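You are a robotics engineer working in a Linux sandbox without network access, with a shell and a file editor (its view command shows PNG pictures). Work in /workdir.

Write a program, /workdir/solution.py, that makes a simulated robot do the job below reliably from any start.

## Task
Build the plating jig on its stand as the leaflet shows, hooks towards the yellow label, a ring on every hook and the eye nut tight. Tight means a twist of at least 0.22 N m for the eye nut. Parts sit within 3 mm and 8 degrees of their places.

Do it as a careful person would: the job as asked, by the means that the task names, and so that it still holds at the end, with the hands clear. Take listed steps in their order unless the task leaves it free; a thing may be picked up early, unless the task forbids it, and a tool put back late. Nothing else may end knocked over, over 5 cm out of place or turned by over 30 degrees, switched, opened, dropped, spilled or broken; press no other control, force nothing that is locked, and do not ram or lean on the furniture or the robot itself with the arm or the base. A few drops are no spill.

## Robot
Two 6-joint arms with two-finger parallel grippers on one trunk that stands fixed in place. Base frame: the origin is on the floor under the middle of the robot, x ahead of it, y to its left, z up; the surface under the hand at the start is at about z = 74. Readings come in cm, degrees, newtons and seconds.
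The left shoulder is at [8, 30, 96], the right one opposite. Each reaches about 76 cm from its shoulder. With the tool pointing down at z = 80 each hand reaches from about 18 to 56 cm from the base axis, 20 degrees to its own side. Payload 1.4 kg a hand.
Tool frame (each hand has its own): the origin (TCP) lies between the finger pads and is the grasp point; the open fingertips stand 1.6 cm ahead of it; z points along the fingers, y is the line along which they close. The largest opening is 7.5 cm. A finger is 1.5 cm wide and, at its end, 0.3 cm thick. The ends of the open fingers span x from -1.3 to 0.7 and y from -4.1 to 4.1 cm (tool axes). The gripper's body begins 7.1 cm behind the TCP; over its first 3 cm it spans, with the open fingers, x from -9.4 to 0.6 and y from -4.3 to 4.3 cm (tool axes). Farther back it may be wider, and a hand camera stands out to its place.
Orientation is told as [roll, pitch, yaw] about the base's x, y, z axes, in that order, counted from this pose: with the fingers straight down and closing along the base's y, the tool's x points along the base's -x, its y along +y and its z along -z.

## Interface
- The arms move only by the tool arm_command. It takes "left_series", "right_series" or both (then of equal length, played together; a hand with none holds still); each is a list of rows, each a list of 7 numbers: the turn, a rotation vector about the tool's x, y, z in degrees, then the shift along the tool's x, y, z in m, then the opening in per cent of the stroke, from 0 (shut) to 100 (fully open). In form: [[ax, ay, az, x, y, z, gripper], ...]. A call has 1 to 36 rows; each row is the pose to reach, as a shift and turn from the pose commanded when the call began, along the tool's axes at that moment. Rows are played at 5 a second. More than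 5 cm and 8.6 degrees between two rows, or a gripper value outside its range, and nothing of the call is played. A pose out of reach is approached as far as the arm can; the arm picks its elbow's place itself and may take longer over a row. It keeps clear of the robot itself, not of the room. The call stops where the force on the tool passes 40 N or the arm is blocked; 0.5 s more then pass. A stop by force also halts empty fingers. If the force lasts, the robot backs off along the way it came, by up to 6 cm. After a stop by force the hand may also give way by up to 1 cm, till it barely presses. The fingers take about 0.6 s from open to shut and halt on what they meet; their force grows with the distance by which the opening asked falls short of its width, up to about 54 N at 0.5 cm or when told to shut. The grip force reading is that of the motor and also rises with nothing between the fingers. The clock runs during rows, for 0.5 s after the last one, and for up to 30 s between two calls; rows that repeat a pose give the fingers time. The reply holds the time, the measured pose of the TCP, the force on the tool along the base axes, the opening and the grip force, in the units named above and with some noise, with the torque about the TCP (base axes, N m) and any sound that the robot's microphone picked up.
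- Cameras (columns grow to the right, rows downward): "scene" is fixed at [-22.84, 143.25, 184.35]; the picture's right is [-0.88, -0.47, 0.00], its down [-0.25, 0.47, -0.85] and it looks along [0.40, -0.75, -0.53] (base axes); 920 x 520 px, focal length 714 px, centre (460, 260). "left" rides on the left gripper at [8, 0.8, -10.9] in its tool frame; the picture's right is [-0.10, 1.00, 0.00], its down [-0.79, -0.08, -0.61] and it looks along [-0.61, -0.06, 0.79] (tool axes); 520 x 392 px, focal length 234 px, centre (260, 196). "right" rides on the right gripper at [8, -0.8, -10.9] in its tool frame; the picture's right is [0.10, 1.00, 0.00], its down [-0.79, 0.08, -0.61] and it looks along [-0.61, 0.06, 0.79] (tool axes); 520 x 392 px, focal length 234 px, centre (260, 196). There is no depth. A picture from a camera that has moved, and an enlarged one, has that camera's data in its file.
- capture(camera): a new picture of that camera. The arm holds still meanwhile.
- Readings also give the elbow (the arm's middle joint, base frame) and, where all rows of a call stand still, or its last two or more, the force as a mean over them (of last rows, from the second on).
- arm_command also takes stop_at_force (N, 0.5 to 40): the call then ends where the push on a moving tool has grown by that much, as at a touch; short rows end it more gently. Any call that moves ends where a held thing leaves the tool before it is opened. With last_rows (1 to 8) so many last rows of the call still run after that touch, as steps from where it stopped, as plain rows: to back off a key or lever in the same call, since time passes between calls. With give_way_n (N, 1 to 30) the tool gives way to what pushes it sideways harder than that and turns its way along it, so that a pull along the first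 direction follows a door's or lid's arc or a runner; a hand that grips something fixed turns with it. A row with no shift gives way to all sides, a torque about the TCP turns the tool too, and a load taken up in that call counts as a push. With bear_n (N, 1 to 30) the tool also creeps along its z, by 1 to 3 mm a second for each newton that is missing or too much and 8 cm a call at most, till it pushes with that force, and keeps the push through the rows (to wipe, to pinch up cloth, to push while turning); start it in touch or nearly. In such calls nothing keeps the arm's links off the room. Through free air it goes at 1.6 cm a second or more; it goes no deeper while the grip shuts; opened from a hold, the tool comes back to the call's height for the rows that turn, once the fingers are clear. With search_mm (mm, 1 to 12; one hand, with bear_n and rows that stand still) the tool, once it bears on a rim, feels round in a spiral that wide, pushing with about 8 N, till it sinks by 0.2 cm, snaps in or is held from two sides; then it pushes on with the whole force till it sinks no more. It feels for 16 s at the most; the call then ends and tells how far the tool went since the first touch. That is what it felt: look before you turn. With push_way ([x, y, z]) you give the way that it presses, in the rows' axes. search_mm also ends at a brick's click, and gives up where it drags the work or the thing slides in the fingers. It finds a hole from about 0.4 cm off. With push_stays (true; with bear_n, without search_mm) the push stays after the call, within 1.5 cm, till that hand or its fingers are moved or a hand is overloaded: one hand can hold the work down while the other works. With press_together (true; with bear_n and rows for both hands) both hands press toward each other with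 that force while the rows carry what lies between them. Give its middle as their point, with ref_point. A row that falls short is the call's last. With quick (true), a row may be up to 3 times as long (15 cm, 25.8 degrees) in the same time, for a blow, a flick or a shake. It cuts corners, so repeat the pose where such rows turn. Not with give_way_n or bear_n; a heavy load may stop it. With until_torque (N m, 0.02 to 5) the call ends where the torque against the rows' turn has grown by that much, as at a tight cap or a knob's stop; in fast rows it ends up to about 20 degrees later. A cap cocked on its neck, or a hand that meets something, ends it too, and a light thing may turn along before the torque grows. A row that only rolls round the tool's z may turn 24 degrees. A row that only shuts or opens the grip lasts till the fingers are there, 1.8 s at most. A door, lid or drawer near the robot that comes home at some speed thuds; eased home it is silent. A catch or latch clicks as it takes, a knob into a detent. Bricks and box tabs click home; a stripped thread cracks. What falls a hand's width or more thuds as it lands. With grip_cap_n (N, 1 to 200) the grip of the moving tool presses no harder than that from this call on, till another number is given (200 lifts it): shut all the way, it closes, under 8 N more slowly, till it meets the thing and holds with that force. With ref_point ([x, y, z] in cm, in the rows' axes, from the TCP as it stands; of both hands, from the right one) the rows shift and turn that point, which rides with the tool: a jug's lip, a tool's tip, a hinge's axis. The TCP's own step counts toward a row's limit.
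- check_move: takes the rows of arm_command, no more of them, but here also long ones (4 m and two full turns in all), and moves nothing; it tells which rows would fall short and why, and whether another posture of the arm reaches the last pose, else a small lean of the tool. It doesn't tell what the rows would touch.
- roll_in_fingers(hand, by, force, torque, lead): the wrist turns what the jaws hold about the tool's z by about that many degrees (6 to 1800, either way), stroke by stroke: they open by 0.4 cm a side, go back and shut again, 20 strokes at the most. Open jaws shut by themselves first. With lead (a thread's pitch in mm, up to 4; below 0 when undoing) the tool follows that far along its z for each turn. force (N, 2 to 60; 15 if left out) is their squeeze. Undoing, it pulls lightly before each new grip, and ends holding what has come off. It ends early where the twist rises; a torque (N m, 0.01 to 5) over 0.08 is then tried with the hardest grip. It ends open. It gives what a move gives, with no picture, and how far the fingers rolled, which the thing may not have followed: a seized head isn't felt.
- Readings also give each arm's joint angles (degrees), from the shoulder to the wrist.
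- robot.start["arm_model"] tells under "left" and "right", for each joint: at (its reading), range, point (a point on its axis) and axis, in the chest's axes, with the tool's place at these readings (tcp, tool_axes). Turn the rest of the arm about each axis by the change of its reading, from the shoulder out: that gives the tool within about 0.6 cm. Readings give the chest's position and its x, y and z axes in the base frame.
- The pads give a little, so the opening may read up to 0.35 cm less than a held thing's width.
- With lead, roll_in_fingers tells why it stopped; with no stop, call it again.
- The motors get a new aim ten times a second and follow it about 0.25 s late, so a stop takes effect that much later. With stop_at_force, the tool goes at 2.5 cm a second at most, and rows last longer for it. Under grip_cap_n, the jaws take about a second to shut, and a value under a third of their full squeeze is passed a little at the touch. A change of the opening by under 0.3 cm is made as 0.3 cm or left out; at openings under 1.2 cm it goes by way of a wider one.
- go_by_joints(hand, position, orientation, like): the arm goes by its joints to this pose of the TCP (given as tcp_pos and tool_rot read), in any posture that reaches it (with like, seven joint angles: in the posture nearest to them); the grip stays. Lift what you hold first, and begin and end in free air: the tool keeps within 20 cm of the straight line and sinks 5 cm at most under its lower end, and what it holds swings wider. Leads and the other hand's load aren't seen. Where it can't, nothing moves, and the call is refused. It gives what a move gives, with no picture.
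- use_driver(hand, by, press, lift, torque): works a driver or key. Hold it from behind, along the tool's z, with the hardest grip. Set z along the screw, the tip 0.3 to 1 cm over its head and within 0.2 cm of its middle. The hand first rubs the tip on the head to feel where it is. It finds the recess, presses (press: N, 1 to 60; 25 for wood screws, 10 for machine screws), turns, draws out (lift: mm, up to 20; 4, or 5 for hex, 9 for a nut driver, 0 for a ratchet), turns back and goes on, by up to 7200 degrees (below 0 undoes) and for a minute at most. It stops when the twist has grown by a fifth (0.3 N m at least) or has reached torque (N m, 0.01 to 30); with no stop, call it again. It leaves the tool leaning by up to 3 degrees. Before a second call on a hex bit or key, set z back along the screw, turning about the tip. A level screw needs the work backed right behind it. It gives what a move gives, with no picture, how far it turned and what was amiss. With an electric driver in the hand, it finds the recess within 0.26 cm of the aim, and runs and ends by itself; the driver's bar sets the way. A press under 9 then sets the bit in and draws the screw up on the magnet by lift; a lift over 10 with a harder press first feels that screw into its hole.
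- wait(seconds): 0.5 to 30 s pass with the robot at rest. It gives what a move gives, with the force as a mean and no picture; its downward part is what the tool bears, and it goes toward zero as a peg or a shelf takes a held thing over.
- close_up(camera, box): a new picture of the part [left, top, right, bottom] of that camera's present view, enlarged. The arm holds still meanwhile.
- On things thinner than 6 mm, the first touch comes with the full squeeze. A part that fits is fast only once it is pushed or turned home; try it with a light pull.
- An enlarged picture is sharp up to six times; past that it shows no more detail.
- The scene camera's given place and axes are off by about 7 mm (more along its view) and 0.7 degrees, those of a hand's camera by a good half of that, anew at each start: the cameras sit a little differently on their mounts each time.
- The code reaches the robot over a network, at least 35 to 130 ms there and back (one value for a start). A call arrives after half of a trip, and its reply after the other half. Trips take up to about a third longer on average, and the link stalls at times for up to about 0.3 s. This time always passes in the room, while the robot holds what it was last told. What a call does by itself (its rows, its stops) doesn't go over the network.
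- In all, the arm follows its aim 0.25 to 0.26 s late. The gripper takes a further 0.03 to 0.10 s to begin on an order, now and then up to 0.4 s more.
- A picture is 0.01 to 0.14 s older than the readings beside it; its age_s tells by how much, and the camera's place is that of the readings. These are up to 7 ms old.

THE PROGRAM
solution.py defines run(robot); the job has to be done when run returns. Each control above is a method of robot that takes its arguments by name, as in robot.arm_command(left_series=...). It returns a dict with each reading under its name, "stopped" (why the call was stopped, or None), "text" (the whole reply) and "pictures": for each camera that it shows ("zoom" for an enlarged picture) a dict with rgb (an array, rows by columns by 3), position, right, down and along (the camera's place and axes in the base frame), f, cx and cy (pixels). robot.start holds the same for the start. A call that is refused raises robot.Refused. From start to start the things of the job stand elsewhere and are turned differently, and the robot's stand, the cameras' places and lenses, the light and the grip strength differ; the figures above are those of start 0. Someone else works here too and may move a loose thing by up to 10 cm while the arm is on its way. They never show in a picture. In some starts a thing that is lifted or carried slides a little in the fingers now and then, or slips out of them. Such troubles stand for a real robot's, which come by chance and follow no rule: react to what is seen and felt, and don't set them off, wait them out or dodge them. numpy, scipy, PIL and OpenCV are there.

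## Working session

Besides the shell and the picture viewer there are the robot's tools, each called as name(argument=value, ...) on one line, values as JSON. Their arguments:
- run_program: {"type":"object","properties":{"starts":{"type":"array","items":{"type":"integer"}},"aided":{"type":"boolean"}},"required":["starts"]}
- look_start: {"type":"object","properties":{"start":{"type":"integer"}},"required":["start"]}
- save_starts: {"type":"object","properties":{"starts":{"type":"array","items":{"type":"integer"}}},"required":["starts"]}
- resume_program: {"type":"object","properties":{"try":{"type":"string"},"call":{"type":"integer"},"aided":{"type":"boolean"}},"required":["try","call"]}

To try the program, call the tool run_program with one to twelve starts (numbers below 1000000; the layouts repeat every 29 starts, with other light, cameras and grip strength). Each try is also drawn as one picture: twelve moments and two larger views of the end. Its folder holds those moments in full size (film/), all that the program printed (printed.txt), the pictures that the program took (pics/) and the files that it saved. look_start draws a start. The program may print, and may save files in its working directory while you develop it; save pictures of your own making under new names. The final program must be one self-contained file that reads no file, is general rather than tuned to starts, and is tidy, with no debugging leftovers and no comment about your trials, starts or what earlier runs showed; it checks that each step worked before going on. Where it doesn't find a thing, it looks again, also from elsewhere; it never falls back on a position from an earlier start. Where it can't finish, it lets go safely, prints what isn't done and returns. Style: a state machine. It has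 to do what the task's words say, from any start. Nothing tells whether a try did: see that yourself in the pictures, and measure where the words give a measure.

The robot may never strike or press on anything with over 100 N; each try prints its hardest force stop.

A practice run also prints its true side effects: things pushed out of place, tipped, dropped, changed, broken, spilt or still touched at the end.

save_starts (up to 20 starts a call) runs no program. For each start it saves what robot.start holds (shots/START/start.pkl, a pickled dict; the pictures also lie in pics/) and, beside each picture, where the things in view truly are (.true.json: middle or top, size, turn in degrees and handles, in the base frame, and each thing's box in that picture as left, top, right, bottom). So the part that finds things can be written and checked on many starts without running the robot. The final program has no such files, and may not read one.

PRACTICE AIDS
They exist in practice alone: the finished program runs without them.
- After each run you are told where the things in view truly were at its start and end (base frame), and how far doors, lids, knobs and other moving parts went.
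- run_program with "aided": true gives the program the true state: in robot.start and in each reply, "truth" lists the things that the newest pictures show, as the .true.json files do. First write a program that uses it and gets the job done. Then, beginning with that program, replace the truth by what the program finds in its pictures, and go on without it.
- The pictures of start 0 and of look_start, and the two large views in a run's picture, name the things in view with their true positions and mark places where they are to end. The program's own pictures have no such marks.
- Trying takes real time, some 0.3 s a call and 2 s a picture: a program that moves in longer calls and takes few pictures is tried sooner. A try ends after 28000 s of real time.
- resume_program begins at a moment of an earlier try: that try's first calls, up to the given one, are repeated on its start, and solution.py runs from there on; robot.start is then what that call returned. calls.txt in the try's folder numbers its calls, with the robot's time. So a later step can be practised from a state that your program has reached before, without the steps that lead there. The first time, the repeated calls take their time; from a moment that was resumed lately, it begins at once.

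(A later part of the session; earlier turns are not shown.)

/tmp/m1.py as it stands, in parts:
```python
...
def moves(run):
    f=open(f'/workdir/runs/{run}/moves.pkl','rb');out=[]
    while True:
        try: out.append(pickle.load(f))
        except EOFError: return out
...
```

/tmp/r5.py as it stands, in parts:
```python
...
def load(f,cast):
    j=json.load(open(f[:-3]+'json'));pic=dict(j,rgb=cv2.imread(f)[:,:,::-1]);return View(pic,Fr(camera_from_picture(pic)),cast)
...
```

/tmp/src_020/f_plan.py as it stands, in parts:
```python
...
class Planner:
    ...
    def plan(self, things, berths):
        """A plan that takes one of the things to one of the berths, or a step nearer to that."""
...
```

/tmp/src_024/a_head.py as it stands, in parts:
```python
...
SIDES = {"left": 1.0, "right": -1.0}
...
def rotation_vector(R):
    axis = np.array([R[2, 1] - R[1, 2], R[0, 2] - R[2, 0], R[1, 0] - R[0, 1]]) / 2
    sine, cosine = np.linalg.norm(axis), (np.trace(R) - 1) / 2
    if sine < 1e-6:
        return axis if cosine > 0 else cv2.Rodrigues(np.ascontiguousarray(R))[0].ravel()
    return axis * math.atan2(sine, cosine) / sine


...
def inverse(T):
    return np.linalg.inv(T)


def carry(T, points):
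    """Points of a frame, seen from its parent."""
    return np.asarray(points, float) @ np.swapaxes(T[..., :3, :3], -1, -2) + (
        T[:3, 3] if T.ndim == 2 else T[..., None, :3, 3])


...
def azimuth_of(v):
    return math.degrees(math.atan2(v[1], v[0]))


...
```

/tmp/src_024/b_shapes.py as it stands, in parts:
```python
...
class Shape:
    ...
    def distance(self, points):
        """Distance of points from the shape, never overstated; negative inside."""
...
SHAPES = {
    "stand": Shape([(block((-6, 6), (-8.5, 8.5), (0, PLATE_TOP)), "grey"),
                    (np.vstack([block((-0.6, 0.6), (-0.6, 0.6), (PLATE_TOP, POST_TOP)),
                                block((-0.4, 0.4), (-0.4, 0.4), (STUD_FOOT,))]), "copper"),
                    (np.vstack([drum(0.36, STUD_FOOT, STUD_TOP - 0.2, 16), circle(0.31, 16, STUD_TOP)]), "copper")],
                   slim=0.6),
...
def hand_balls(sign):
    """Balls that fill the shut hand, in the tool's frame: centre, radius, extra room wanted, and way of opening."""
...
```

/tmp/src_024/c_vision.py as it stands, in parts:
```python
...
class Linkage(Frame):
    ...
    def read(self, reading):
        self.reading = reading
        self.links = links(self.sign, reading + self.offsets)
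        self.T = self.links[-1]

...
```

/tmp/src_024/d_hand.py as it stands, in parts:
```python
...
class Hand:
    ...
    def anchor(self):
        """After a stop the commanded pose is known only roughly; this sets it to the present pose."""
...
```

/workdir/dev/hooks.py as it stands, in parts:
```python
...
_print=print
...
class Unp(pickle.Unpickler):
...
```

```bash
cd /workdir; cat src/c_vision.py
```

```text
# ---------------------------------------------------------------- pictures

WOOD = np.array([0.21, 0.33, 5.05])
SHARP, DIRECTIONS = ("steel", "brass", "mirror", "wood"), 16
PAINTS = {
    "green": lambda red, warm, light: ramp(-red, 0.05, 0.35),
    "yellow": lambda red, warm, light: ramp(warm - 1.5 * red, 0.25, 0.6) * ramp(red, -0.1, 0),
    "copper": lambda red, warm, light: ramp(red, 0.29, 0.43) * ramp(warm - 1.5 * red, 0.35, 0.15),
    "grey": lambda red, warm, light: ramp(warm, 0.25, 0.1) * ramp(red, -0.25, -0.12),
    "finger": lambda red, warm, light: ramp(warm, 0.3, 0.15) * ramp(light, 4.9, 4.4),
    "paper": lambda red, warm, light: ramp(warm, 0.22, 0.12) * ramp(red, -0.12, -0.05) * ramp(light, 4.9, 5.15),
    "steel": lambda red, warm, light: ramp(warm + red, 0.6, 0.3) * ramp(red, -0.25, -0.12),
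    "brass": lambda red, warm, light: ramp(warm, 0.55, 0.85),
    "table": lambda red, warm, light: ramp(abs(red - 0.22), 0.16, 0.1) * ramp(abs(warm - 0.38), 0.24, 0.16),
}


class View:
    """One picture, with the frame of its camera and the camera's colour cast."""

    def __init__(self, picture, frame, cast):
        self.rgb, self.frame, self.cast = picture["rgb"].astype(np.float32), frame, cast
        self.focal, self.centre = picture["f"], np.array([picture["cx"], picture["cy"]])
        self.size = np.array(self.rgb.shape[1::-1])
        self.maps = {}
        self.refresh()

    def refresh(self):
        self.camera = self.frame.world()
        self.eye = self.camera[:3, 3]

    def local(self, points):
        return (points - self.eye) @ self.camera[:3, :3]

    def project(self, points):
        local = self.local(points)
        return self.centre + self.focal * local[..., :2] / np.maximum(local[..., 2:], 0.5)

    def rays(self, pixels):
        flat = (pixels - self.centre) / self.focal
        return np.concatenate([flat, np.ones(flat.shape[:-1] + (1,))], -1) @ self.camera[:3, :3].T

    def on_level(self, pixels, z):
        rays = self.rays(pixels)
        return self.eye + rays * (z - self.eye[2]) / np.minimum(rays[..., 2:], -1e-3)

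    def inside(self, pixels, border=4):
        return np.all((pixels > border) & (pixels < self.size - border), -1)

    def colour(self, rgb):
        """Redness, warmth and lightness, with the camera's cast taken out."""
        r, g, b = np.moveaxis(np.log(rgb + 6), -1, 0)
        return r - g - self.cast[0], g - b - self.cast[1], (r + g + b) / 3 - self.cast[2]

    def paint_map(self, paint, blur=0):
        if (paint, blur) not in self.maps:
            if blur:
                self.maps[paint, blur] = cv2.GaussianBlur(self.paint_map(paint), (0, 0), blur / 2)
            else:
                self.maps[paint, blur] = PAINTS[paint](*self.colour(self.rgb)).astype(np.float32)
        return self.maps[paint, blur]

    def edge_maps(self):
        """Sharp edges of any colour: their strength, their direction, and the distance to them by direction."""
        if "edges" not in self.maps:
            down, right = np.gradient(cv2.GaussianBlur(np.sqrt(self.rgb + 6), (0, 0), 0.8), axis=(0, 1))
            slope = np.sqrt((down ** 2 + right ** 2).sum(2))
            angle = np.arctan2(2 * (down * right).sum(2), (right ** 2 - down ** 2).sum(2)) / 2
            grid, across = np.dstack(np.indices(slope.shape)[::-1]) + 0.5, np.dstack([np.cos(angle), np.sin(angle)])
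            beside = [[lookup(slope, grid + k * way * across) for way in (1, -1)] for k in (1, 3)]
            strength = (slope - np.mean(beside[1], 0)) / (0.025 + 0.6 * np.percentile(slope, 30))
            crest = (slope >= np.max(beside[0], 0)) & (strength > 1) & (slope > 1.3 * np.min(beside[1], 0))
            labels = cv2.connectedComponents(np.uint8(crest))[1]
            crest &= np.bincount(labels.ravel(), np.minimum(strength, 5).ravel())[labels] > 30
            distances = [cv2.distanceTransform(np.uint8(~(crest & (np.cos(2 * (angle - way)) > 0.84))), cv2.DIST_L2, 3)
                         for way in np.arange(DIRECTIONS) * math.pi / DIRECTIONS]
            self.maps["edges"] = strength, angle, np.array(distances)
        return self.maps["edges"]

    def edge_distance(self, pixels, normals):
        """Distance in pixels to the nearest sharp edge that has about this normal."""
        way = np.round(np.arctan2(normals[..., 1], normals[..., 0]) * DIRECTIONS / math.pi).astype(int) % DIRECTIONS
        column, row = np.moveaxis(np.clip(pixels, 0, self.size - 1).astype(int), -1, 0)
        return self.edge_maps()[2][way, row, column]

    def slopes(self, points, normals, origin):
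        """How the points move along their normals in the picture, per step of their thing about the origin."""
        local = self.local(points)
        gradient = np.c_[normals, -(normals * local[:, :2]).sum(1) / local[:, 2]] * self.focal / local[:, 2:]
        gradient = gradient @ self.camera[:3, :3].T
        return np.c_[gradient, np.cross(points - origin, gradient)]


def lookup(image, pixels):
    pixels = (pixels - 0.5).astype(np.float32)
    return cv2.remap(image, pixels[..., 0], pixels[..., 1], cv2.INTER_LINEAR, borderMode=cv2.BORDER_REPLICATE)


def colour_cast(view):
    """How many samples of the table's wood show, and the camera's cast that they give."""
    pixels = view.project(block(np.arange(28, 62.0), np.arange(-25, 60.0), (TABLE,)))
    pixels = pixels[view.inside(pixels)]
    if len(pixels) < 300:
        return 0, view.cast
    red, warm, light = view.colour(lookup(view.rgb, pixels[None])[0])
    wood = (red > 0.08) & (red < 0.5) & (warm > 0.15) & (warm < 0.7) & (light > 4.2)
    if wood.sum() < 200:
        return 0, view.cast
    return wood.sum(), np.median([red[wood], warm[wood], light[wood]], 1) - WOOD + view.cast


def first_hits(view, pixels, shape, T):
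    """Depth at which each pixel's ray meets each part of a shape."""
    rays, to_middle = view.rays(pixels), carry(T, shape.middle) - view.eye
    near = np.linalg.norm(np.cross(unit(rays), to_middle), axis=1) < shape.radius
    depths = np.full((len(pixels), len(shape.paints)), np.inf)
    if near.any():
        depths[near] = shape.depths((view.eye - T[:3, 3]) @ T[:3, :3], rays[near] @ T[:3, :3])
    return depths


def outline(view, shape, T, others, gap=6.0):
    """Points of a shape's outline that should show in the picture, their picture normals and their paints."""
    ends, outward, owner = shape.rim((view.eye - T[:3, 3]) @ T[:3, :3])
    ends, outward = carry(T, ends), outward @ T[:3, :3].T
    pixels = view.project(ends)
    lengths = np.linalg.norm(np.diff(np.clip(pixels, -view.size, 2 * view.size), axis=1)[:, 0], axis=1)
    enlarged = view.focal > 20 * view.local(ends[:, 0])[:, 2]
    lengths *= np.isin(shape.paints[owner], [*PAINTS, "wood"]) | (shape.paints[owner] == "mirror") & enlarged
    counts = np.diff(np.r_[0, np.round(np.cumsum(np.minimum(lengths / gap, 120)))]).astype(int)
    which = np.repeat(np.arange(len(counts)), counts)
    share = (np.arange(len(which)) - (np.cumsum(counts) - counts)[which] + 0.5) / counts[which]
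    along = ends[which, 1] - ends[which, 0]
    points = ends[which, 0] + along * share[:, None]
    shown = view.inside(view.project(points)) & (view.local(points)[:, 2] > 2)
    which, along, points = which[shown], along[shown], points[shown]
    pixels, depth, owner = view.project(points), view.local(points)[:, 2:], owner[which]
    normals = unit(view.project(points + along * 1e-3) - pixels)[:, ::-1] * [-1, 1]
    normals *= np.sign(((view.project(points + 1e-3 * outward[which]) - pixels) * normals).sum(1))[:, None]
    paints, count = shape.paints[owner], len(points)
    probes = np.vstack([pixels - 1.5 * normals, pixels + 3.0 * normals])
    clear = np.ones(count, bool)
    for index, (other, place) in enumerate([(shape, T)] + others):
        hits = first_hits(view, probes, other, place)
        if index == 0:
            hits[np.arange(count), owner] = np.inf
            hits[count + np.flatnonzero(owner < len(shape.pieces)), owner[owner < len(shape.pieces)]] = np.inf
        alike = np.isfinite(hits[count:]) & (paints[:, None] == other.paints) & (other.paints != "wood")
        clear &= ~((np.minimum(hits[:count], hits[count:]) < depth - 0.1) | alike).any(1)
    return points[clear], normals[clear], paints[clear]


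def find_edges(view, pixels, normals, paints, reach):
    """Where along each normal its paint ends, and how clearly."""
    offsets = np.arange(-reach - 4, reach + 5.0)
    line = pixels[:, None] + offsets[:, None] * normals[:, None]
    tangents = normals[:, None, ::-1] * [-1, 1]
    rgb = sum(lookup(view.rgb, line + k * tangents) for k in (-1, 0, 1)) / 3
    colour, painted = view.colour(rgb), np.zeros(rgb.shape[:2])
    for paint in set(paints):
        painted[paints == paint] = PAINTS[paint](*colour)[paints == paint]

    def mean_at(values, *places):
        return sum(values[:, k:k + 2 * reach + 1] for k in places) / len(places)

    jump = np.linalg.norm(mean_at(rgb, 3) - mean_at(rgb, 5), axis=2)
    score = (mean_at(painted, 1, 2, 3) - mean_at(painted, 5, 6, 7)) * (0.6 + 0.4 * ramp(jump, 0, 60))
    places, rows = np.arange(-reach, reach + 1), np.arange(len(pixels))
    best = np.argmax(score * (1 - 0.4 * (places / (reach + 1)) ** 2), 1)
    near = rgb[rows[:, None], best[:, None] + np.arange(9)]
    change = np.maximum((-np.diff(near, axis=1) * (near[:, :2] - near[:, 7:]).mean(1)[:, None]).sum(2), 0)
    change[:, [0, -1]] = 0
    change = np.maximum(change - 0.3 * change.max(1, keepdims=True), 0)
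    return places[best] + change @ (np.arange(8) - 3.5) / (change.sum(1) + 1e-9), score[rows, best]


def find_sharp_edges(view, pixels, normals, reach):
    """Where along each normal a sharp edge crosses it, and how clearly; for metal, which mirrors any colour."""
    strength, angle, _ = view.edge_maps()
    offsets, rows = np.arange(-reach - 1, reach + 2.0), np.arange(len(pixels))
    line, tangents = pixels[:, None] + offsets[:, None] * normals[:, None], normals[:, None, ::-1] * [-1, 1]
    facing = np.arctan2(normals[:, 1:], normals[:, :1])
    profile = sum(lookup(strength, line + k * tangents) for k in (-1.5, 0, 1.5)) / 3
    square = lookup(np.cos(2 * angle), line) * np.cos(2 * facing) + lookup(np.sin(2 * angle), line) * np.sin(2 * facing)
    before, here, after = profile[:, :-2], profile[:, 1:-1], profile[:, 2:]
    score = ramp(here, 0.3, 3.0) * ramp(square[:, 1:-1], 0.5, 0.8) * (here >= np.maximum(before, after))
    best = np.argmax(score * (1 - 0.6 * (offsets[1:-1] / (reach + 1)) ** 2), 1)
    peak = (after - before) / np.maximum(2 * (2 * here - before - after), 1e-6)
    return offsets[best + 1] + np.clip(peak[rows, best], -0.5, 0.5), score[rows, best]


def stepped(T, step, origin):
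    """T after a step in world axes about the origin."""
    R = rotation(step[3:])
    return pose(R, origin - R @ origin + step[:3]) @ T


def paint_rater(view, points, normals, paints, origin):
    """Rates steps of an outline by the paint inside it against the paint outside, or by sharp edges along it."""
    def rate(steps, scale):
        pixels = view.project(points + steps[:, None, :3] + np.cross(steps[:, None, 3:], points - origin))
        score = np.zeros(len(steps))
        for paint in set(paints):
            k = paints == paint
            if paint in SHARP:
                score += (1 / (1 + (view.edge_distance(pixels[:, k], normals[k]) / min(scale, 5)) ** 2)).sum(1)
            else:
                image = view.paint_map(paint, 2 ** int(math.log2(scale)))
                inner, outer = (lookup(image, pixels[:, k] + sign * scale * normals[k]) for sign in (-1, 1))
                score += (inner - outer).sum(1)
        return score / len(points)
    return rate


def wire_rater(view, shape, T, others):
    """Rates steps of a shiny wire by the sharp edges along both its sides, and a little by its paint."""
    line, thickness, paint = shape.wire
    line = line @ T[:3, :3].T
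    grid = block(*(np.arange(3.0, size, 6) for size in view.size), (0,))[:, :2]
    near = np.linalg.norm(np.cross(unit(view.rays(grid)), T[:3, 3] - view.eye), axis=1) < shape.radius
    nearest = np.full(len(grid), 1e3)
    for other, place in others:
        nearest[near] = np.minimum(nearest[near], first_hits(view, grid[near], other, place).min(1))
    nearest = cv2.erode(nearest.reshape(-1, len(set(grid[:, 1]))).T.astype(np.float32), np.ones((2, 2)))

    def rate(steps, scale):
        points = line @ np.swapaxes(Rotation.from_rotvec(steps[:, 3:]).as_matrix(), 1, 2) + steps[:, None, :3] + T[:3, 3]
        pixels, depth = view.project(points), view.local(points)[..., 2]
        along = np.roll(pixels, 1, 1) - np.roll(pixels, -1, 1)
        normals, half = unit(along)[..., ::-1] * [-1, 1], (thickness * view.focal / np.maximum(depth, 2))[..., None]
        weights, image, score = np.sqrt(np.linalg.norm(along, axis=2)), view.paint_map(paint, 2), 0
        for side in (normals, -normals):
            rim = pixels + half * side
            fits = 1 / (1 + (view.edge_distance(rim, normals) / scale) ** 2)
            fits += 0.3 * (lookup(image, pixels + 0.5 * half * side) - lookup(image, rim + (1.5 + scale) * side))
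            shown = view.inside(rim) & (lookup(nearest, rim / 6) > depth - 0.3)
            score += (np.where(shown, fits, 0.55) * weights).sum(1) / weights.sum(1)
        return score
    return rate


def coarse_step(view, shape, T, others, prior):
    """Random search, within the prior, for the step that lays the outline on its borders in the picture."""
    origin = T[:3, 3]
    points, normals, paints = outline(view, shape, T, others)
    picked = RANDOM.permutation(len(points))[:130]
    if len(picked) < 8:
        return np.zeros(6)
    points, normals, paints = points[picked], normals[picked], paints[picked]
    root = np.linalg.cholesky(prior)
    slopes = view.slopes(points, normals, origin) @ root
    stiffness = slopes.T @ slopes / len(points)
    doubt = math.sqrt(np.trace(stiffness))
    if doubt < 1.0:
        return np.zeros(6)
    slim = shape.slim * view.focal / np.median(view.local(points)[:, 2])
    scale, kept = max(min(doubt / 1.5, slim), 1.5), 12
    if shape.pieces:
        rate = paint_rater(view, points, normals, paints, origin)
    else:
        rate, scale, kept = wire_rater(view, shape, T, others), min(scale, 4.0), 30
    tries = RANDOM.normal(size=(int(np.clip(400 * doubt / scale, 400, 2000)), 6)) * 1.3
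    tries[0] = 0
    for _ in range(4 + int(math.log2(scale))):
        best = tries[np.argsort(0.008 * (tries ** 2).sum(1) - rate(tries @ root.T, scale))[:kept]]
        jitter = np.linalg.cholesky(np.linalg.inv(3 * np.eye(6) + stiffness / (0.7 * scale) ** 2))
        tries = np.vstack([best, np.repeat(best, 20, 0) + RANDOM.normal(size=(20 * kept, 6)) @ jitter.T])
        scale = max(scale * 0.6, 1.5)
    return root @ best[0]


class Fit:
    """A shape's outline fitted to a picture, starting from a pose T with a prior on steps about its origin.

    The shape's own errors put a floor under the result's certainty, most of all along the line of sight.
    """

    def __init__(self, view, shape, T, others, prior):
        origin, self.quality, self.count, self.surprise = T[:3, 3], 0.0, 0, 0.0
        floor = spread(0.01, 0.1) + np.pad(np.outer(*[0.01 * (origin - view.eye)] * 2), (0, 3))
        self.step, self.pose = coarse_step(view, shape, T, others, prior + floor), T
        certainty = np.linalg.inv(prior + floor)
        for reach in (5, 4, 3, 2) if shape.pieces else (3, 3, 2):
            place = stepped(T, self.step, origin)
            points, normals, paints = outline(view, shape, place, others, 5.0)
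            self.count = len(points)
            if self.count < 10:
                return
            pixels, sharp, (offsets, score) = view.project(points), np.isin(paints, SHARP), np.zeros((2, self.count))
            if sharp.any():
                offsets[sharp], score[sharp] = find_sharp_edges(view, pixels[sharp], normals[sharp], reach)
            if not sharp.all():
                offsets[~sharp], score[~sharp] = find_edges(view, pixels[~sharp], normals[~sharp], paints[~sharp], reach)
            slopes = np.c_[view.slopes(points, normals, place[:3, 3]), np.ones(self.count)]
            noise = np.hypot(0.4, shape.rough * view.focal / view.local(points)[:, 2])
            base = np.zeros((7, 7))
            base[:6, :6], base[6, 6] = certainty, 1 / (0.7 * np.median(noise)) ** 2
            change = np.zeros(7)
            for _ in range(4):
                miss = offsets - slopes @ change
                trust = (score > 0.2) / (1 + (miss / np.maximum(0.5 * reach, 1.5 * noise)) ** 2) ** 2
                weights = trust / noise ** 2 * min(1.0, 30 / (trust.sum() + 1e-9))
                total = base + slopes.T @ (slopes * weights[:, None])
                change = np.linalg.solve(total, slopes.T @ (weights * offsets) - base @ np.r_[self.step, 0])
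            self.step = np.r_[self.step[:3] + change[:3],
                              rotation_vector(rotation(change[3:6]) @ rotation(self.step[3:]))]
        total = np.linalg.inv(np.linalg.inv(total)[:6, :6])
        self.pose, self.surprise = stepped(T, self.step, origin), self.step @ certainty @ self.step
        self.quality = np.mean((score > 0.2) & (np.abs(offsets - slopes @ change) < np.maximum(1.2, 1.5 * noise)))
        if not shape.pieces:
            inner = pixels - normals * 0.6 * shape.wire[1] * view.focal / view.local(points)[:, 2:]
            self.quality *= ramp(lookup(view.paint_map(shape.wire[2], 2), inner[None]).mean(), 0.1, 0.3)
        weight = 0.02 + 0.5 * ramp(self.quality, 0.45, 0.85) ** 2
        damping = weight * np.linalg.inv(np.eye(6) + weight * (total - certainty) @ floor)
        self.information, self.pull = damping @ (total - certainty), damping @ total @ self.step


# ---------------------------------------------------------------- what is believed about the poses

def skew(v):
    return np.array([[0, -v[2], v[1]], [v[2], 0, -v[0]], [-v[1], v[0], 0]])


class Belief:
    """Covariance of the errors of all frames, six numbers each."""

    def __init__(self):
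        self.frames, self.covariance = [], np.zeros((0, 0))

    def enrol(self, frame):
        frame.slots = slice(len(self.covariance), len(self.covariance) + 6)
        self.frames.append(frame)
        self.covariance = np.pad(self.covariance, (0, 6))

    def snapshot(self):
        return self.covariance.copy(), [(frame, dict(vars(frame))) for frame in self.frames]

    def restore(self, snapshot):
        self.covariance, self.frames = snapshot[0], [frame for frame, _ in snapshot[1]]
        for frame, state in snapshot[1]:
            vars(frame).update(state)

    def reset(self, frame, doubt):
        self.covariance[frame.slots] = self.covariance[:, frame.slots] = 0
        self.loosen(frame, doubt)

    def loosen(self, frame, doubt):
        self.covariance[frame.slots, frame.slots] += doubt

    def fade(self, frame, keep, doubt):
        """Lets a frame's offset fade towards zero and its covariance towards the given one."""
        frame.T = nudge(keep * step_of(frame.T))
        self.covariance[frame.slots] *= keep
        self.covariance[:, frame.slots] *= keep
        self.loosen(frame, doubt * (1 - keep ** 2))

    def relative(self, frame, reference, origin):
        """How the errors move a frame against another, about the origin, and the covariance of that."""
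        effect = frame.effect(origin) - reference.effect(origin)
        return effect, effect @ self.covariance @ effect.T + spread(0.01, 0.02)

    def absorb(self, frame, camera, fit):
        """Takes in a fit of a frame's pose against a camera."""
        T = frame.world()
        effect, prior = self.relative(frame, camera, T[:3, 3])
        posterior = np.linalg.inv(np.linalg.inv(prior) + fit.information)
        wanted = inverse(camera.world()) @ stepped(T, posterior @ fit.pull, T[:3, 3])
        gain = self.covariance @ effect.T @ np.linalg.inv(prior)
        self.covariance -= gain @ (prior - posterior) @ gain.T
        self.covariance = (self.covariance + self.covariance.T) / 2
        for _ in range(2 if np.linalg.norm(fit.step[3:]) > 0.02 else 1):
            goal, now = camera.world() @ wanted, frame.world()
            errors = gain @ np.r_[goal[:3, 3] - now[:3, 3], rotation_vector(goal[:3, :3] @ now[:3, :3].T)]
            for each in self.frames:
                each.correct(errors[each.slots])


class Frame:
    """An uncertain pose on a parent frame; None is the world."""

    kind = "hand"

    def __init__(self, belief, parent, T, doubt):
        self.belief = belief
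        belief.enrol(self)
        self.put(parent, T, doubt)

    def put(self, parent, T, doubt):
        self.parent, self.T = parent, T
        self.belief.reset(self, doubt)

    def world(self):
        return self.T if self.parent is None else self.parent.world() @ self.T

    def correct(self, errors):
        self.T = self.T @ nudge(errors)

    def own_effect(self, origin):
        T = self.world()
        R = T[:3, :3]
        return np.block([[R, skew(T[:3, 3] - origin) @ R], [np.zeros((3, 3)), R]])

    def effect(self, origin):
        """This frame's step about the origin, in world axes, per error of every frame."""
        effect = np.zeros((6, len(self.belief.covariance))) if self.parent is None else self.parent.effect(origin)
        effect[:, self.slots] = self.own_effect(origin)
        return effect


class Linkage(Frame):
    """An arm from its base to its tool; its errors are the offsets of the joint readings."""

    def __init__(self, belief, base, sign, reading):
        self.sign, self.offsets = sign, np.zeros(6)
        super().__init__(belief, base, np.eye(4), np.diag(np.radians([1.5, 1.0, 1.5, 2.0, 2.5, 3.0]) ** 2))
        self.read(reading)

    def read(self, reading):
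        self.reading = reading
        self.links = links(self.sign, reading + self.offsets)
        self.T = self.links[-1]

    def correct(self, errors):
        self.offsets = self.offsets + np.degrees(errors)
        self.read(self.reading)

    def own_effect(self, origin):
        base, senses = self.parent.world(), (-self.sign, 1, 1, 1, self.sign, self.sign)
        columns = []
        for link, axis, sense in zip(self.links, JOINT_AXES, senses):
            T = base @ link
            columns.append(np.r_[np.cross(T[:3, 3] - origin, T[:3, axis]), T[:3, axis]] * sense)
        return np.array(columns).T


class Thing(Frame):
    """A frame with a shape. Its slack tells how far it may have moved on its parent since it was last seen."""

    def __init__(self, belief, kind, parent, T, doubt):
        self.kind, self.shape, self.last_fit, self.tries = kind, SHAPES[kind], None, Counter()
        super().__init__(belief, parent, T, doubt)

    def put(self, parent, T, doubt, slack=None):
        super().put(parent, T, doubt)
        self.slack = doubt if slack is None else slack
        self.lost = self.sought = self.guessed = self.propped = False

    def lose(self, last_seen):
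        self.put(None, last_seen, spread(1.0, 10.0))
        self.lost = True

    def support(self):
        return "table" if self.parent is None else self.parent.kind

    def stir(self, share):
        self.belief.loosen(self, self.slack * share ** 2)

    def corners(self):
        return carry(self.world(), self.shape.corners)


def in_own_axes(doubt, T):
    """A covariance of steps in a parent's frame, as one of steps of the thing at T."""
    back = T[:3, :3].T
    adjoint = np.block([[back, -back @ skew(T[:3, 3])], [np.zeros((3, 3)), back]])
    return adjoint @ doubt @ adjoint.T
```

```bash
cd /workdir; cat > /tmp/hg.py <<'EOF'
import sys,glob,os,re;args=sys.argv[1:];sys.argv=['x'];__name__='m'
src=''.join(open(f).read() for f in sorted(glob.glob('/workdir/src/*.py')))+open('/workdir/dev/hooks.py').read()
exec(compile(src,'s','exec'))
def loadall(p):
    f=open(p,'rb');o=[]
    while 1:
        try:o.append(pickle.load(f))
        except EOFError:return o
KIND=os.environ.get('K','triangle ring')
for r in args:
    M=loadall(r+'/moves.pkl');TR=loadall(r+'/truths.pkl');cks=sorted(glob.glob(r+'/ck*.pkl'))
    Z={'triangle ring':90,'large ring':82.4,'small ring':97.6}[KIND]
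    def state(c,after):
        out={}
        for cc,t,st,tr in (TR if after else TR[::-1]):
            if (c<cc<c+14) if after else (c-14<cc<=c):
                bar=[x for x in tr if x['name']=='hook bar' and abs(x['centre'][2]-Z)<0.3]
                if not bar: continue
                b=bar[0];out.setdefault('bar',b['yaw']+90)
                for x in tr:
                    if x['name']==KIND and abs(x['centre'][2]-Z+2)<1.0 and abs(x['centre'][0]-b['centre'][0]+1.5)<2.5:
                        out.setdefault(int(np.round((x['centre'][1]-b['centre'][1]+12)/8)*8-12),(x['yaw']-b['yaw']+90)%180-90)
        return out
    _print(r)
    for m in M:
        if m['state']=='seat' and m['load'][0]==KIND:
            ck=[f for f in cks if int(f[-8:-4])>m['call']][0];b,_,_=Unp(open(ck,'rb')).load()
            berth=b.plan.berth;T=berth.way[-1]@b.goal@inverse(m['load'][1])
            o=[]
            for op in (0.4,1.7):
                balls=hand_balls(SIDES[m['side']]);c=carry(T,balls[:,:3])+op/2*balls[:,5:]*T[:3,1]
                d=SHAPES['bar'].distance(c)-balls[:,3];k=d.argmin();o.append(f'{d[k]:+.2f}(z{balls[k,2]:+.1f})')
            ring=berth.way[-1]@b.goal
            pl=int(berth.rest[1,3]);s0,s1=state(m['call'],0),state(m['call'],1)
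            h=[x for x in b.bench.hands if x.side==m['side']][0]
            _print(f" c{m['call']} {m['side'][0]} {pl:+3d} z",T[:3,2],'y',T[:3,1],'room',*o,'F',m['ft'][:3],'bar',s0.get('bar'),'>',s1.get('bar'),'own',s1.get(pl),'others',[(s0.get(k),s1.get(k)) for k in (-12,-4,4,12) if k!=pl and k in s0 and k in s1])
EOF
python /tmp/hg.py runs/024_* 2>&1 | cut -c1-220
```

```text
Traceback (most recent call last):
  File "/tmp/hg.py", line 11, in <module>
    M=loadall(r+'/moves.pkl');TR=loadall(r+'/truths.pkl');cks=sorted(glob.glob(r+'/ck*.pkl'))
                                 ~~~~~~~^^^^^^^^^^^^^^^^^
  File "/tmp/hg.py", line 5, in loadall
    f=open(p,'rb');o=[]
FileNotFoundError: [Errno 2] No such file or directory: 'runs/024_start142/truths.pkl'
```

```bash
cd /workdir; cat > /tmp/hg.py <<'EOF'
import sys,glob,os,re;args=sys.argv[1:];sys.argv=['x'];__name__='m'
src=''.join(open(f).read() for f in sorted(glob.glob('/workdir/src/*.py')))+open('/workdir/dev/hooks.py').read()
exec(compile(src,'s','exec'))
def loadall(p):
    f=open(p,'rb');o=[]
    while 1:
        try:o.append(pickle.load(f))
        except EOFError:return o
KIND=os.environ.get('K','triangle ring')
for r in args:
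    M=loadall(r+'/moves.pkl');cks=sorted(glob.glob(r+'/ck*.pkl'))
    out,bel=pickle.load(open(r+'/truth.pkl','rb'));Z={'triangle ring':90,'large ring':82.4,'small ring':97.6}[KIND];fin={}
    for tr in out.values():
        for bb in [x for x in tr if x['name']=='hook bar' and abs(x['centre'][2]-Z)<0.3]:
            for x in tr:
                if x['name']==KIND: fin[int(np.round((x['centre'][1]-bb['centre'][1]+12)/8)*8-12)]=(x['yaw']-bb['yaw']+90)%180-90
    _print(r)
    for i,m in enumerate(M):
        if m['state']=='seat' and m['load'][0]==KIND:
            ck=[f for f in cks if int(f[-8:-4])>m['call']][0];b,_,_=Unp(open(ck,'rb')).load()
            ck0=[f for f in cks if int(f[-8:-4])<=m['call']][-1];b0,_,_=Unp(open(ck0,'rb')).load()
            berth=b.plan.berth;T=berth.way[-1]@b.goal@inverse(m['load'][1])
            bar0=b0.bench.things[b.bench.things.index(berth.anchor)]
            o=[]
            for op in (0.4,1.7):
                balls=hand_balls(SIDES[m['side']]);c=carry(T,balls[:,:3])+op/2*balls[:,5:]*T[:3,1]
                d=SHAPES['bar'].distance(c)-balls[:,3];k=d.argmin();o.append(f'{d[k]:+.2f}(z{balls[k,2]:+.1f})')
            pl=int(berth.rest[1,3]);rv=np.degrees(rotation_vector(b.plan.thing.T[:3,:3]))
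            _print(f" c{m['call']} {m['side'][0]} {pl:+3d} z",T[:3,2],'y',T[:3,1],'room',*o,'dF',np.array(m['ft'][:3])-M[i-1]['ft'][:3],f'bar {azimuth_of(bar0.T[:,0]):+.0f}>{azimuth_of(berth.anchor.T[:,0]):+.0f} own {rv[2]:+.0f} final',fin.get(pl))
EOF
python /tmp/hg.py runs/024_* 2>&1 | cut -c1-220
```

```text
runs/024_start142
 c303 r -12 z [-0.04  0.99 -0.1 ] y [-0.99 -0.03  0.16] room +1.06(z+1.4) +0.98(z+0.7) dF [ 2.3 -0.2  1.3] bar +0>+0 own +0 final 3.0
 c329 r  -4 z [ 0.12  0.83 -0.54] y [-0.99  0.05 -0.14] room +0.12(z+0.7) +0.09(z+0.7) dF [10.1  7.3  2.8] bar +0>-0 own -2 final 9.0
 c354 l +12 z [ 0.08  0.66 -0.75] y [-1.    0.06 -0.06] room +0.00(z+0.7) -0.05(z-0.3) dF [6.  0.8 2.9] bar -0>-0 own +1 final 0.0
 c378 l  +4 z [ 0.15 -0.54 -0.83] y [0.99 0.07 0.13] room -0.00(z-0.3) -0.25(z-0.3) dF [3.2 2.2 3.7] bar -0>+1 own +1 final -3.0
runs/024_start143
 c284 r -12 z [ 0.48  0.87 -0.09] y [-0.86  0.45 -0.26] room +0.89(z+1.4) +0.70(z+0.7) dF [3.9 1.6 0.9] bar +1>+0 own -0 final 0.0
 c308 r  +4 z [0.66 0.75 0.05] y [-0.67  0.61 -0.42] room +1.08(z+0.7) +0.59(z+0.7) dF [ 2.   0.5 -0.3] bar +0>-0 own +1 final 6.0
 c330 r  -4 z [ 0.11  0.84 -0.53] y [-0.99  0.05 -0.13] room +0.18(z+0.7) +0.15(z+0.7) dF [12.9  4.9  2.6] bar -0>+0 own +6 final 6.0
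 c358 r +12 z [0.65 0.75 0.12] y [-0.71  0.65 -0.27] room +1.36(z+0.7) +1.15(z-4.7) dF [ 0.8 -0.8 -0.8] bar +0>-1 own -1 final 6.0
runs/024_start144
 c285 l -12 z [ 0.3   0.8  -0.51] y [ 0.95 -0.27  0.14] room +1.14(z+1.4) +1.16(z+1.4) dF [ 3.4 -4.   0.6] bar -0>-0 own +1 final 6.0
 c306 l +12 z [-0.04  0.57 -0.82] y [-1.   -0.05  0.02] room +0.21(z-0.3) +0.16(z-0.3) dF [ 2.8  1.6 -0.2] bar -0>-4 own -3 final -2.0
 c332 l  -4 z [ 0.04  0.02 -1.  ] y [1.   0.03 0.04] room +0.33(z-0.3) +0.31(z-1.5) dF [5.1 2.4 2.9] bar -4>-5 own +0 final 2.0
 c355 l  +4 z [ 0.23 -0.02 -0.97] y [-0.97 -0.02 -0.23] room +0.37(z-0.3) +0.36(z-0.3) dF [10.6  5.7  1.4] bar -5>-5 own -0 final 2.0
runs/024_start145
 c290 r -12 z [ 0.49  0.86 -0.12] y [-0.86  0.45 -0.25] room +1.08(z+0.7) +0.91(z+0.7) dF [ 0.7 -1.4  0.5] bar -0>-0 own -1 final 4.0
 c317 r +12 z [ 0.69  0.73 -0.03] y [-0.69  0.63 -0.36] room +1.09(z+0.7) +0.75(z-4.7) dF [1.6 1.  0. ] bar -0>-1 own +0 final 5.0
 c355 l  +4 z [ 0.27 -0.83 -0.48] y [0.96 0.24 0.13] room +0.34(z-4.7) +0.34(z-4.7) dF [6.2 3.  1.9] bar -1>-1 own +0 final 0.0
 c378 r  -4 z [ 0.25  0.62 -0.74] y [-0.97  0.21 -0.15] room -0.10(z+0.7) -0.05(z+0.7) dF [5.2 2.9 5.4] bar -1>-1 own +0 final 0.0
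 c392 l  -4 z [ 0.7  -0.62 -0.35] y [0.71 0.61 0.36] room +0.60(z-0.3) +0.44(z-0.3) dF [4.8 0.1 0. ] bar -1>-1 own +0 final 0.0
runs/024_start146
 c263 r -12 z [ 0.25  0.96 -0.09] y [-0.96  0.24 -0.14] room +1.03(z+1.4) +0.92(z+0.7) dF [4.1 0.9 0.1] bar +1>+1 own +1 final 6.0
 c285 r  -4 z [ 0.14  0.83 -0.54] y [-0.98  0.04 -0.2 ] room +0.08(z+1.4) +0.12(z+0.7) dF [11.7  8.1  1.9] bar +1>-0 own -3 final 9.0
 c311 l  +4 z [ 0.11 -0.58 -0.8 ] y [0.99 0.03 0.12] room +0.14(z-0.3) +0.13(z-0.3) dF [-2.   5.1  2.9] bar -0>-0 own +1 final 3.0
 c336 r +12 z [0.6  0.79 0.15] y [-0.77  0.62 -0.17] room +1.11(z+1.4) +0.78(z-4.7) dF [ 1.  -1.1  0.6] bar -0>-1 own -1 final -1.0
runs/024_start147
 c275 r -12 z [ 0.28  0.95 -0.15] y [-0.96  0.26 -0.14] room +0.96(z+1.4) +0.83(z+0.7) dF [ 1.6 -0.7  0.8] bar -1>-1 own -0 final 6.0
 c298 r  -4 z [ 0.1   0.84 -0.53] y [-0.99  0.04 -0.12] room +0.06(z+1.4) +0.06(z+0.7) dF [10.5  5.7  0.7] bar -1>+1 own -2 final 0.0
 c322 l  +4 z [ 0.04 -0.56 -0.83] y [1.   0.02 0.04] room +0.08(z-0.3) -0.02(z-0.3) dF [9.4 3.1 1.2] bar +1>+0 own -0 final 6.0
 c348 r +12 z [0.6  0.79 0.15] y [-0.77  0.61 -0.17] room +0.96(z+1.4) +0.63(z-4.7) dF [2.1 1.5 0.9] bar +0>+0 own -3 final -10.0
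runs/024_start148
 c286 r -12 z [ 0.66  0.74 -0.14] y [-0.74  0.62 -0.25] room +1.20(z+0.7) +1.03(z+0.7) dF [ 0.6 -1.7  0.3] bar +0>+0 own +0 final 3.0
 c311 l +12 z [ 0.17 -0.87 -0.47] y [-0.96 -0.04 -0.27] room +1.00(z+1.4) +0.79(z+0.7) dF [ 1.8 -0.4  0.3] bar +0>+1 own -4 final -1.0
 c339 r  -4 z [-0.08  0.88 -0.48] y [-1.   -0.07  0.04] room -0.02(z+0.7) -0.37(z-3.0) dF [-0.9 -0.5  1.3] bar +1>+2 own -4 final -2.0
 c383 l  +4 z [ 0.11 -0.03 -0.99] y [-0.99 -0.01 -0.11] room +0.61(z-1.5) +0.32(z-3.0) dF [9.4 2.6 1.2] bar +2>+2 own +0 final 5.0
runs/024_start149
 c301 r -12 z [ 0.42  0.9  -0.06] y [-0.88  0.39 -0.25] room +1.13(z+0.7) +0.97(z+0.7) dF [2.2 0.3 2.1] bar +0>+0 own +1 final -1.0
 c326 r +12 z [ 0.67  0.74 -0.05] y [-0.71  0.61 -0.35] room +1.06(z+0.7) +0.58(z-4.7) dF [ 1.6 -0.1  0.2] bar +0>-0 own +1 final 0.0
 c349 r  -4 z [ 0.07  0.84 -0.53] y [-0.99  0.   -0.12] room +0.19(z+1.4) +0.20(z+0.7) dF [5.  1.6 3.4] bar -0>+2 own -1 final -1.0
 c386 l  +4 z [ 0.14  0.02 -0.99] y [-0.99 -0.09 -0.14] room +0.67(z-1.5) +0.55(z-1.5) dF [11.8 -2.5  2.4] bar +2>+2 own +1 final 2.0
runs/024_start150
 c322 r -12 z [ 0.48  0.87 -0.11] y [-0.87  0.46 -0.17] room +0.94(z+0.7) +0.79(z+0.7) dF [3.8 1.4 0.6] bar -0>-0 own -0 final 5.0
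 c349 r  -4 z [-0.    0.84 -0.54] y [-1.    0.02  0.04] room +0.06(z+1.4) +0.08(z+0.7) dF [11.5 10.   1.2] bar -0>+1 own +0 final -1.0
 c364 l  -4 z [ 0.72 -0.6  -0.35] y [0.7  0.62 0.35] room +0.71(z-0.3) +0.54(z-0.3) dF [4.5 1.1 0.8] bar -0>+1 own +0 final -1.0
 c390 l +12 z [ 0.18  0.33 -0.93] y [ 0.97 -0.2   0.12] room +0.25(z+0.7) +0.34(z-0.3) dF [ 3.9 -0.9  2. ] bar +1>+0 own +2 final 2.0
 c414 r  +4 z [ 0.67  0.74 -0.04] y [-0.7   0.62 -0.35] room +0.99(z+0.7) +0.57(z-4.7) dF [ 1.4  0.2 -1.4] bar +0>-1 own +1 final 2.0
runs/024_start151
 c275 r -12 z [-0.02  0.98 -0.18] y [-1.   -0.02  0.01] room +0.95(z+0.7) +0.92(z+0.7) dF [4.2 1.  2.2] bar -1>+3 own +0 final 10.0
 c299 l  +4 z [ 0.13 -0.8  -0.58] y [0.99 0.06 0.14] room +0.36(z+0.7) +0.00(z-3.0) dF [6.3 4.4 9.2] bar +3>-5 own -1 final -1.0
 c322 r  -4 z [ 0.1   0.83 -0.55] y [-1.    0.08 -0.06] room -0.02(z+0.7) -0.10(z+0.7) dF [ 6.7 -2.9  6.7] bar -5>-4 own +3 final 3.0
 c348 l +12 z [ 0.14 -0.56 -0.82] y [0.99 0.02 0.15] room +0.21(z-0.3) +0.19(z-0.3) dF [2.7 1.9 3.8] bar -4>-6 own +2 final 1.0
runs/024_start152
 c261 r -12 z [-0.03  0.98 -0.18] y [-1.   -0.02  0.03] room +1.07(z+1.4) +0.90(z+0.7) dF [ 5.7 -2.   1.8] bar +0>+2 own -0 final 2.0
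 c285 r  +4 z [ 0.7   0.71 -0.05] y [-0.68  0.64 -0.35] room +0.97(z+0.7) +0.70(z+0.7) dF [ 2.6 -0.3  1.4] bar +2>+0 own +1 final -1.0
 c308 r  -4 z [ 0.08  0.84 -0.54] y [-0.99  0.01 -0.13] room +0.20(z+0.7) +0.19(z+0.7) dF [7.2 1.6 1.9] bar +0>+5 own -4 final -4.0
 c333 l +12 z [ 0.03 -0.89 -0.46] y [-0.99  0.05 -0.16] room +0.71(z+1.4) +0.70(z+0.7) dF [-0.9 -0.6  0. ] bar +5>+5 own -6 final -3.0
runs/024_start153
 c297 r -12 z [-0.02  0.98 -0.17] y [-1.   -0.01  0.01] room +1.07(z+1.4) +0.98(z+0.7) dF [4.  1.8 0.7] bar +0>+1 own +1 final 1.0
 c321 r  +4 z [ 0.68  0.73 -0.04] y [-0.7   0.63 -0.34] room +1.12(z+0.7) +0.65(z+0.7) dF [ 0.2 -0.9  0.4] bar +1>-1 own +0 final 0.0
 c344 r  -4 z [ 0.02  0.85 -0.53] y [-1.    0.02 -0.02] room +0.09(z+1.4) +0.13(z+0.7) dF [9.2 2.  4.2] bar -1>-1 own -1 final -3.0
 c370 r +12 z [0.58 0.79 0.18] y [-0.78  0.61 -0.17] room +1.21(z+1.4) +0.79(z-4.7) dF [-0.3 -1.5  0.7] bar -1>-1 own +1 final 0.0
```

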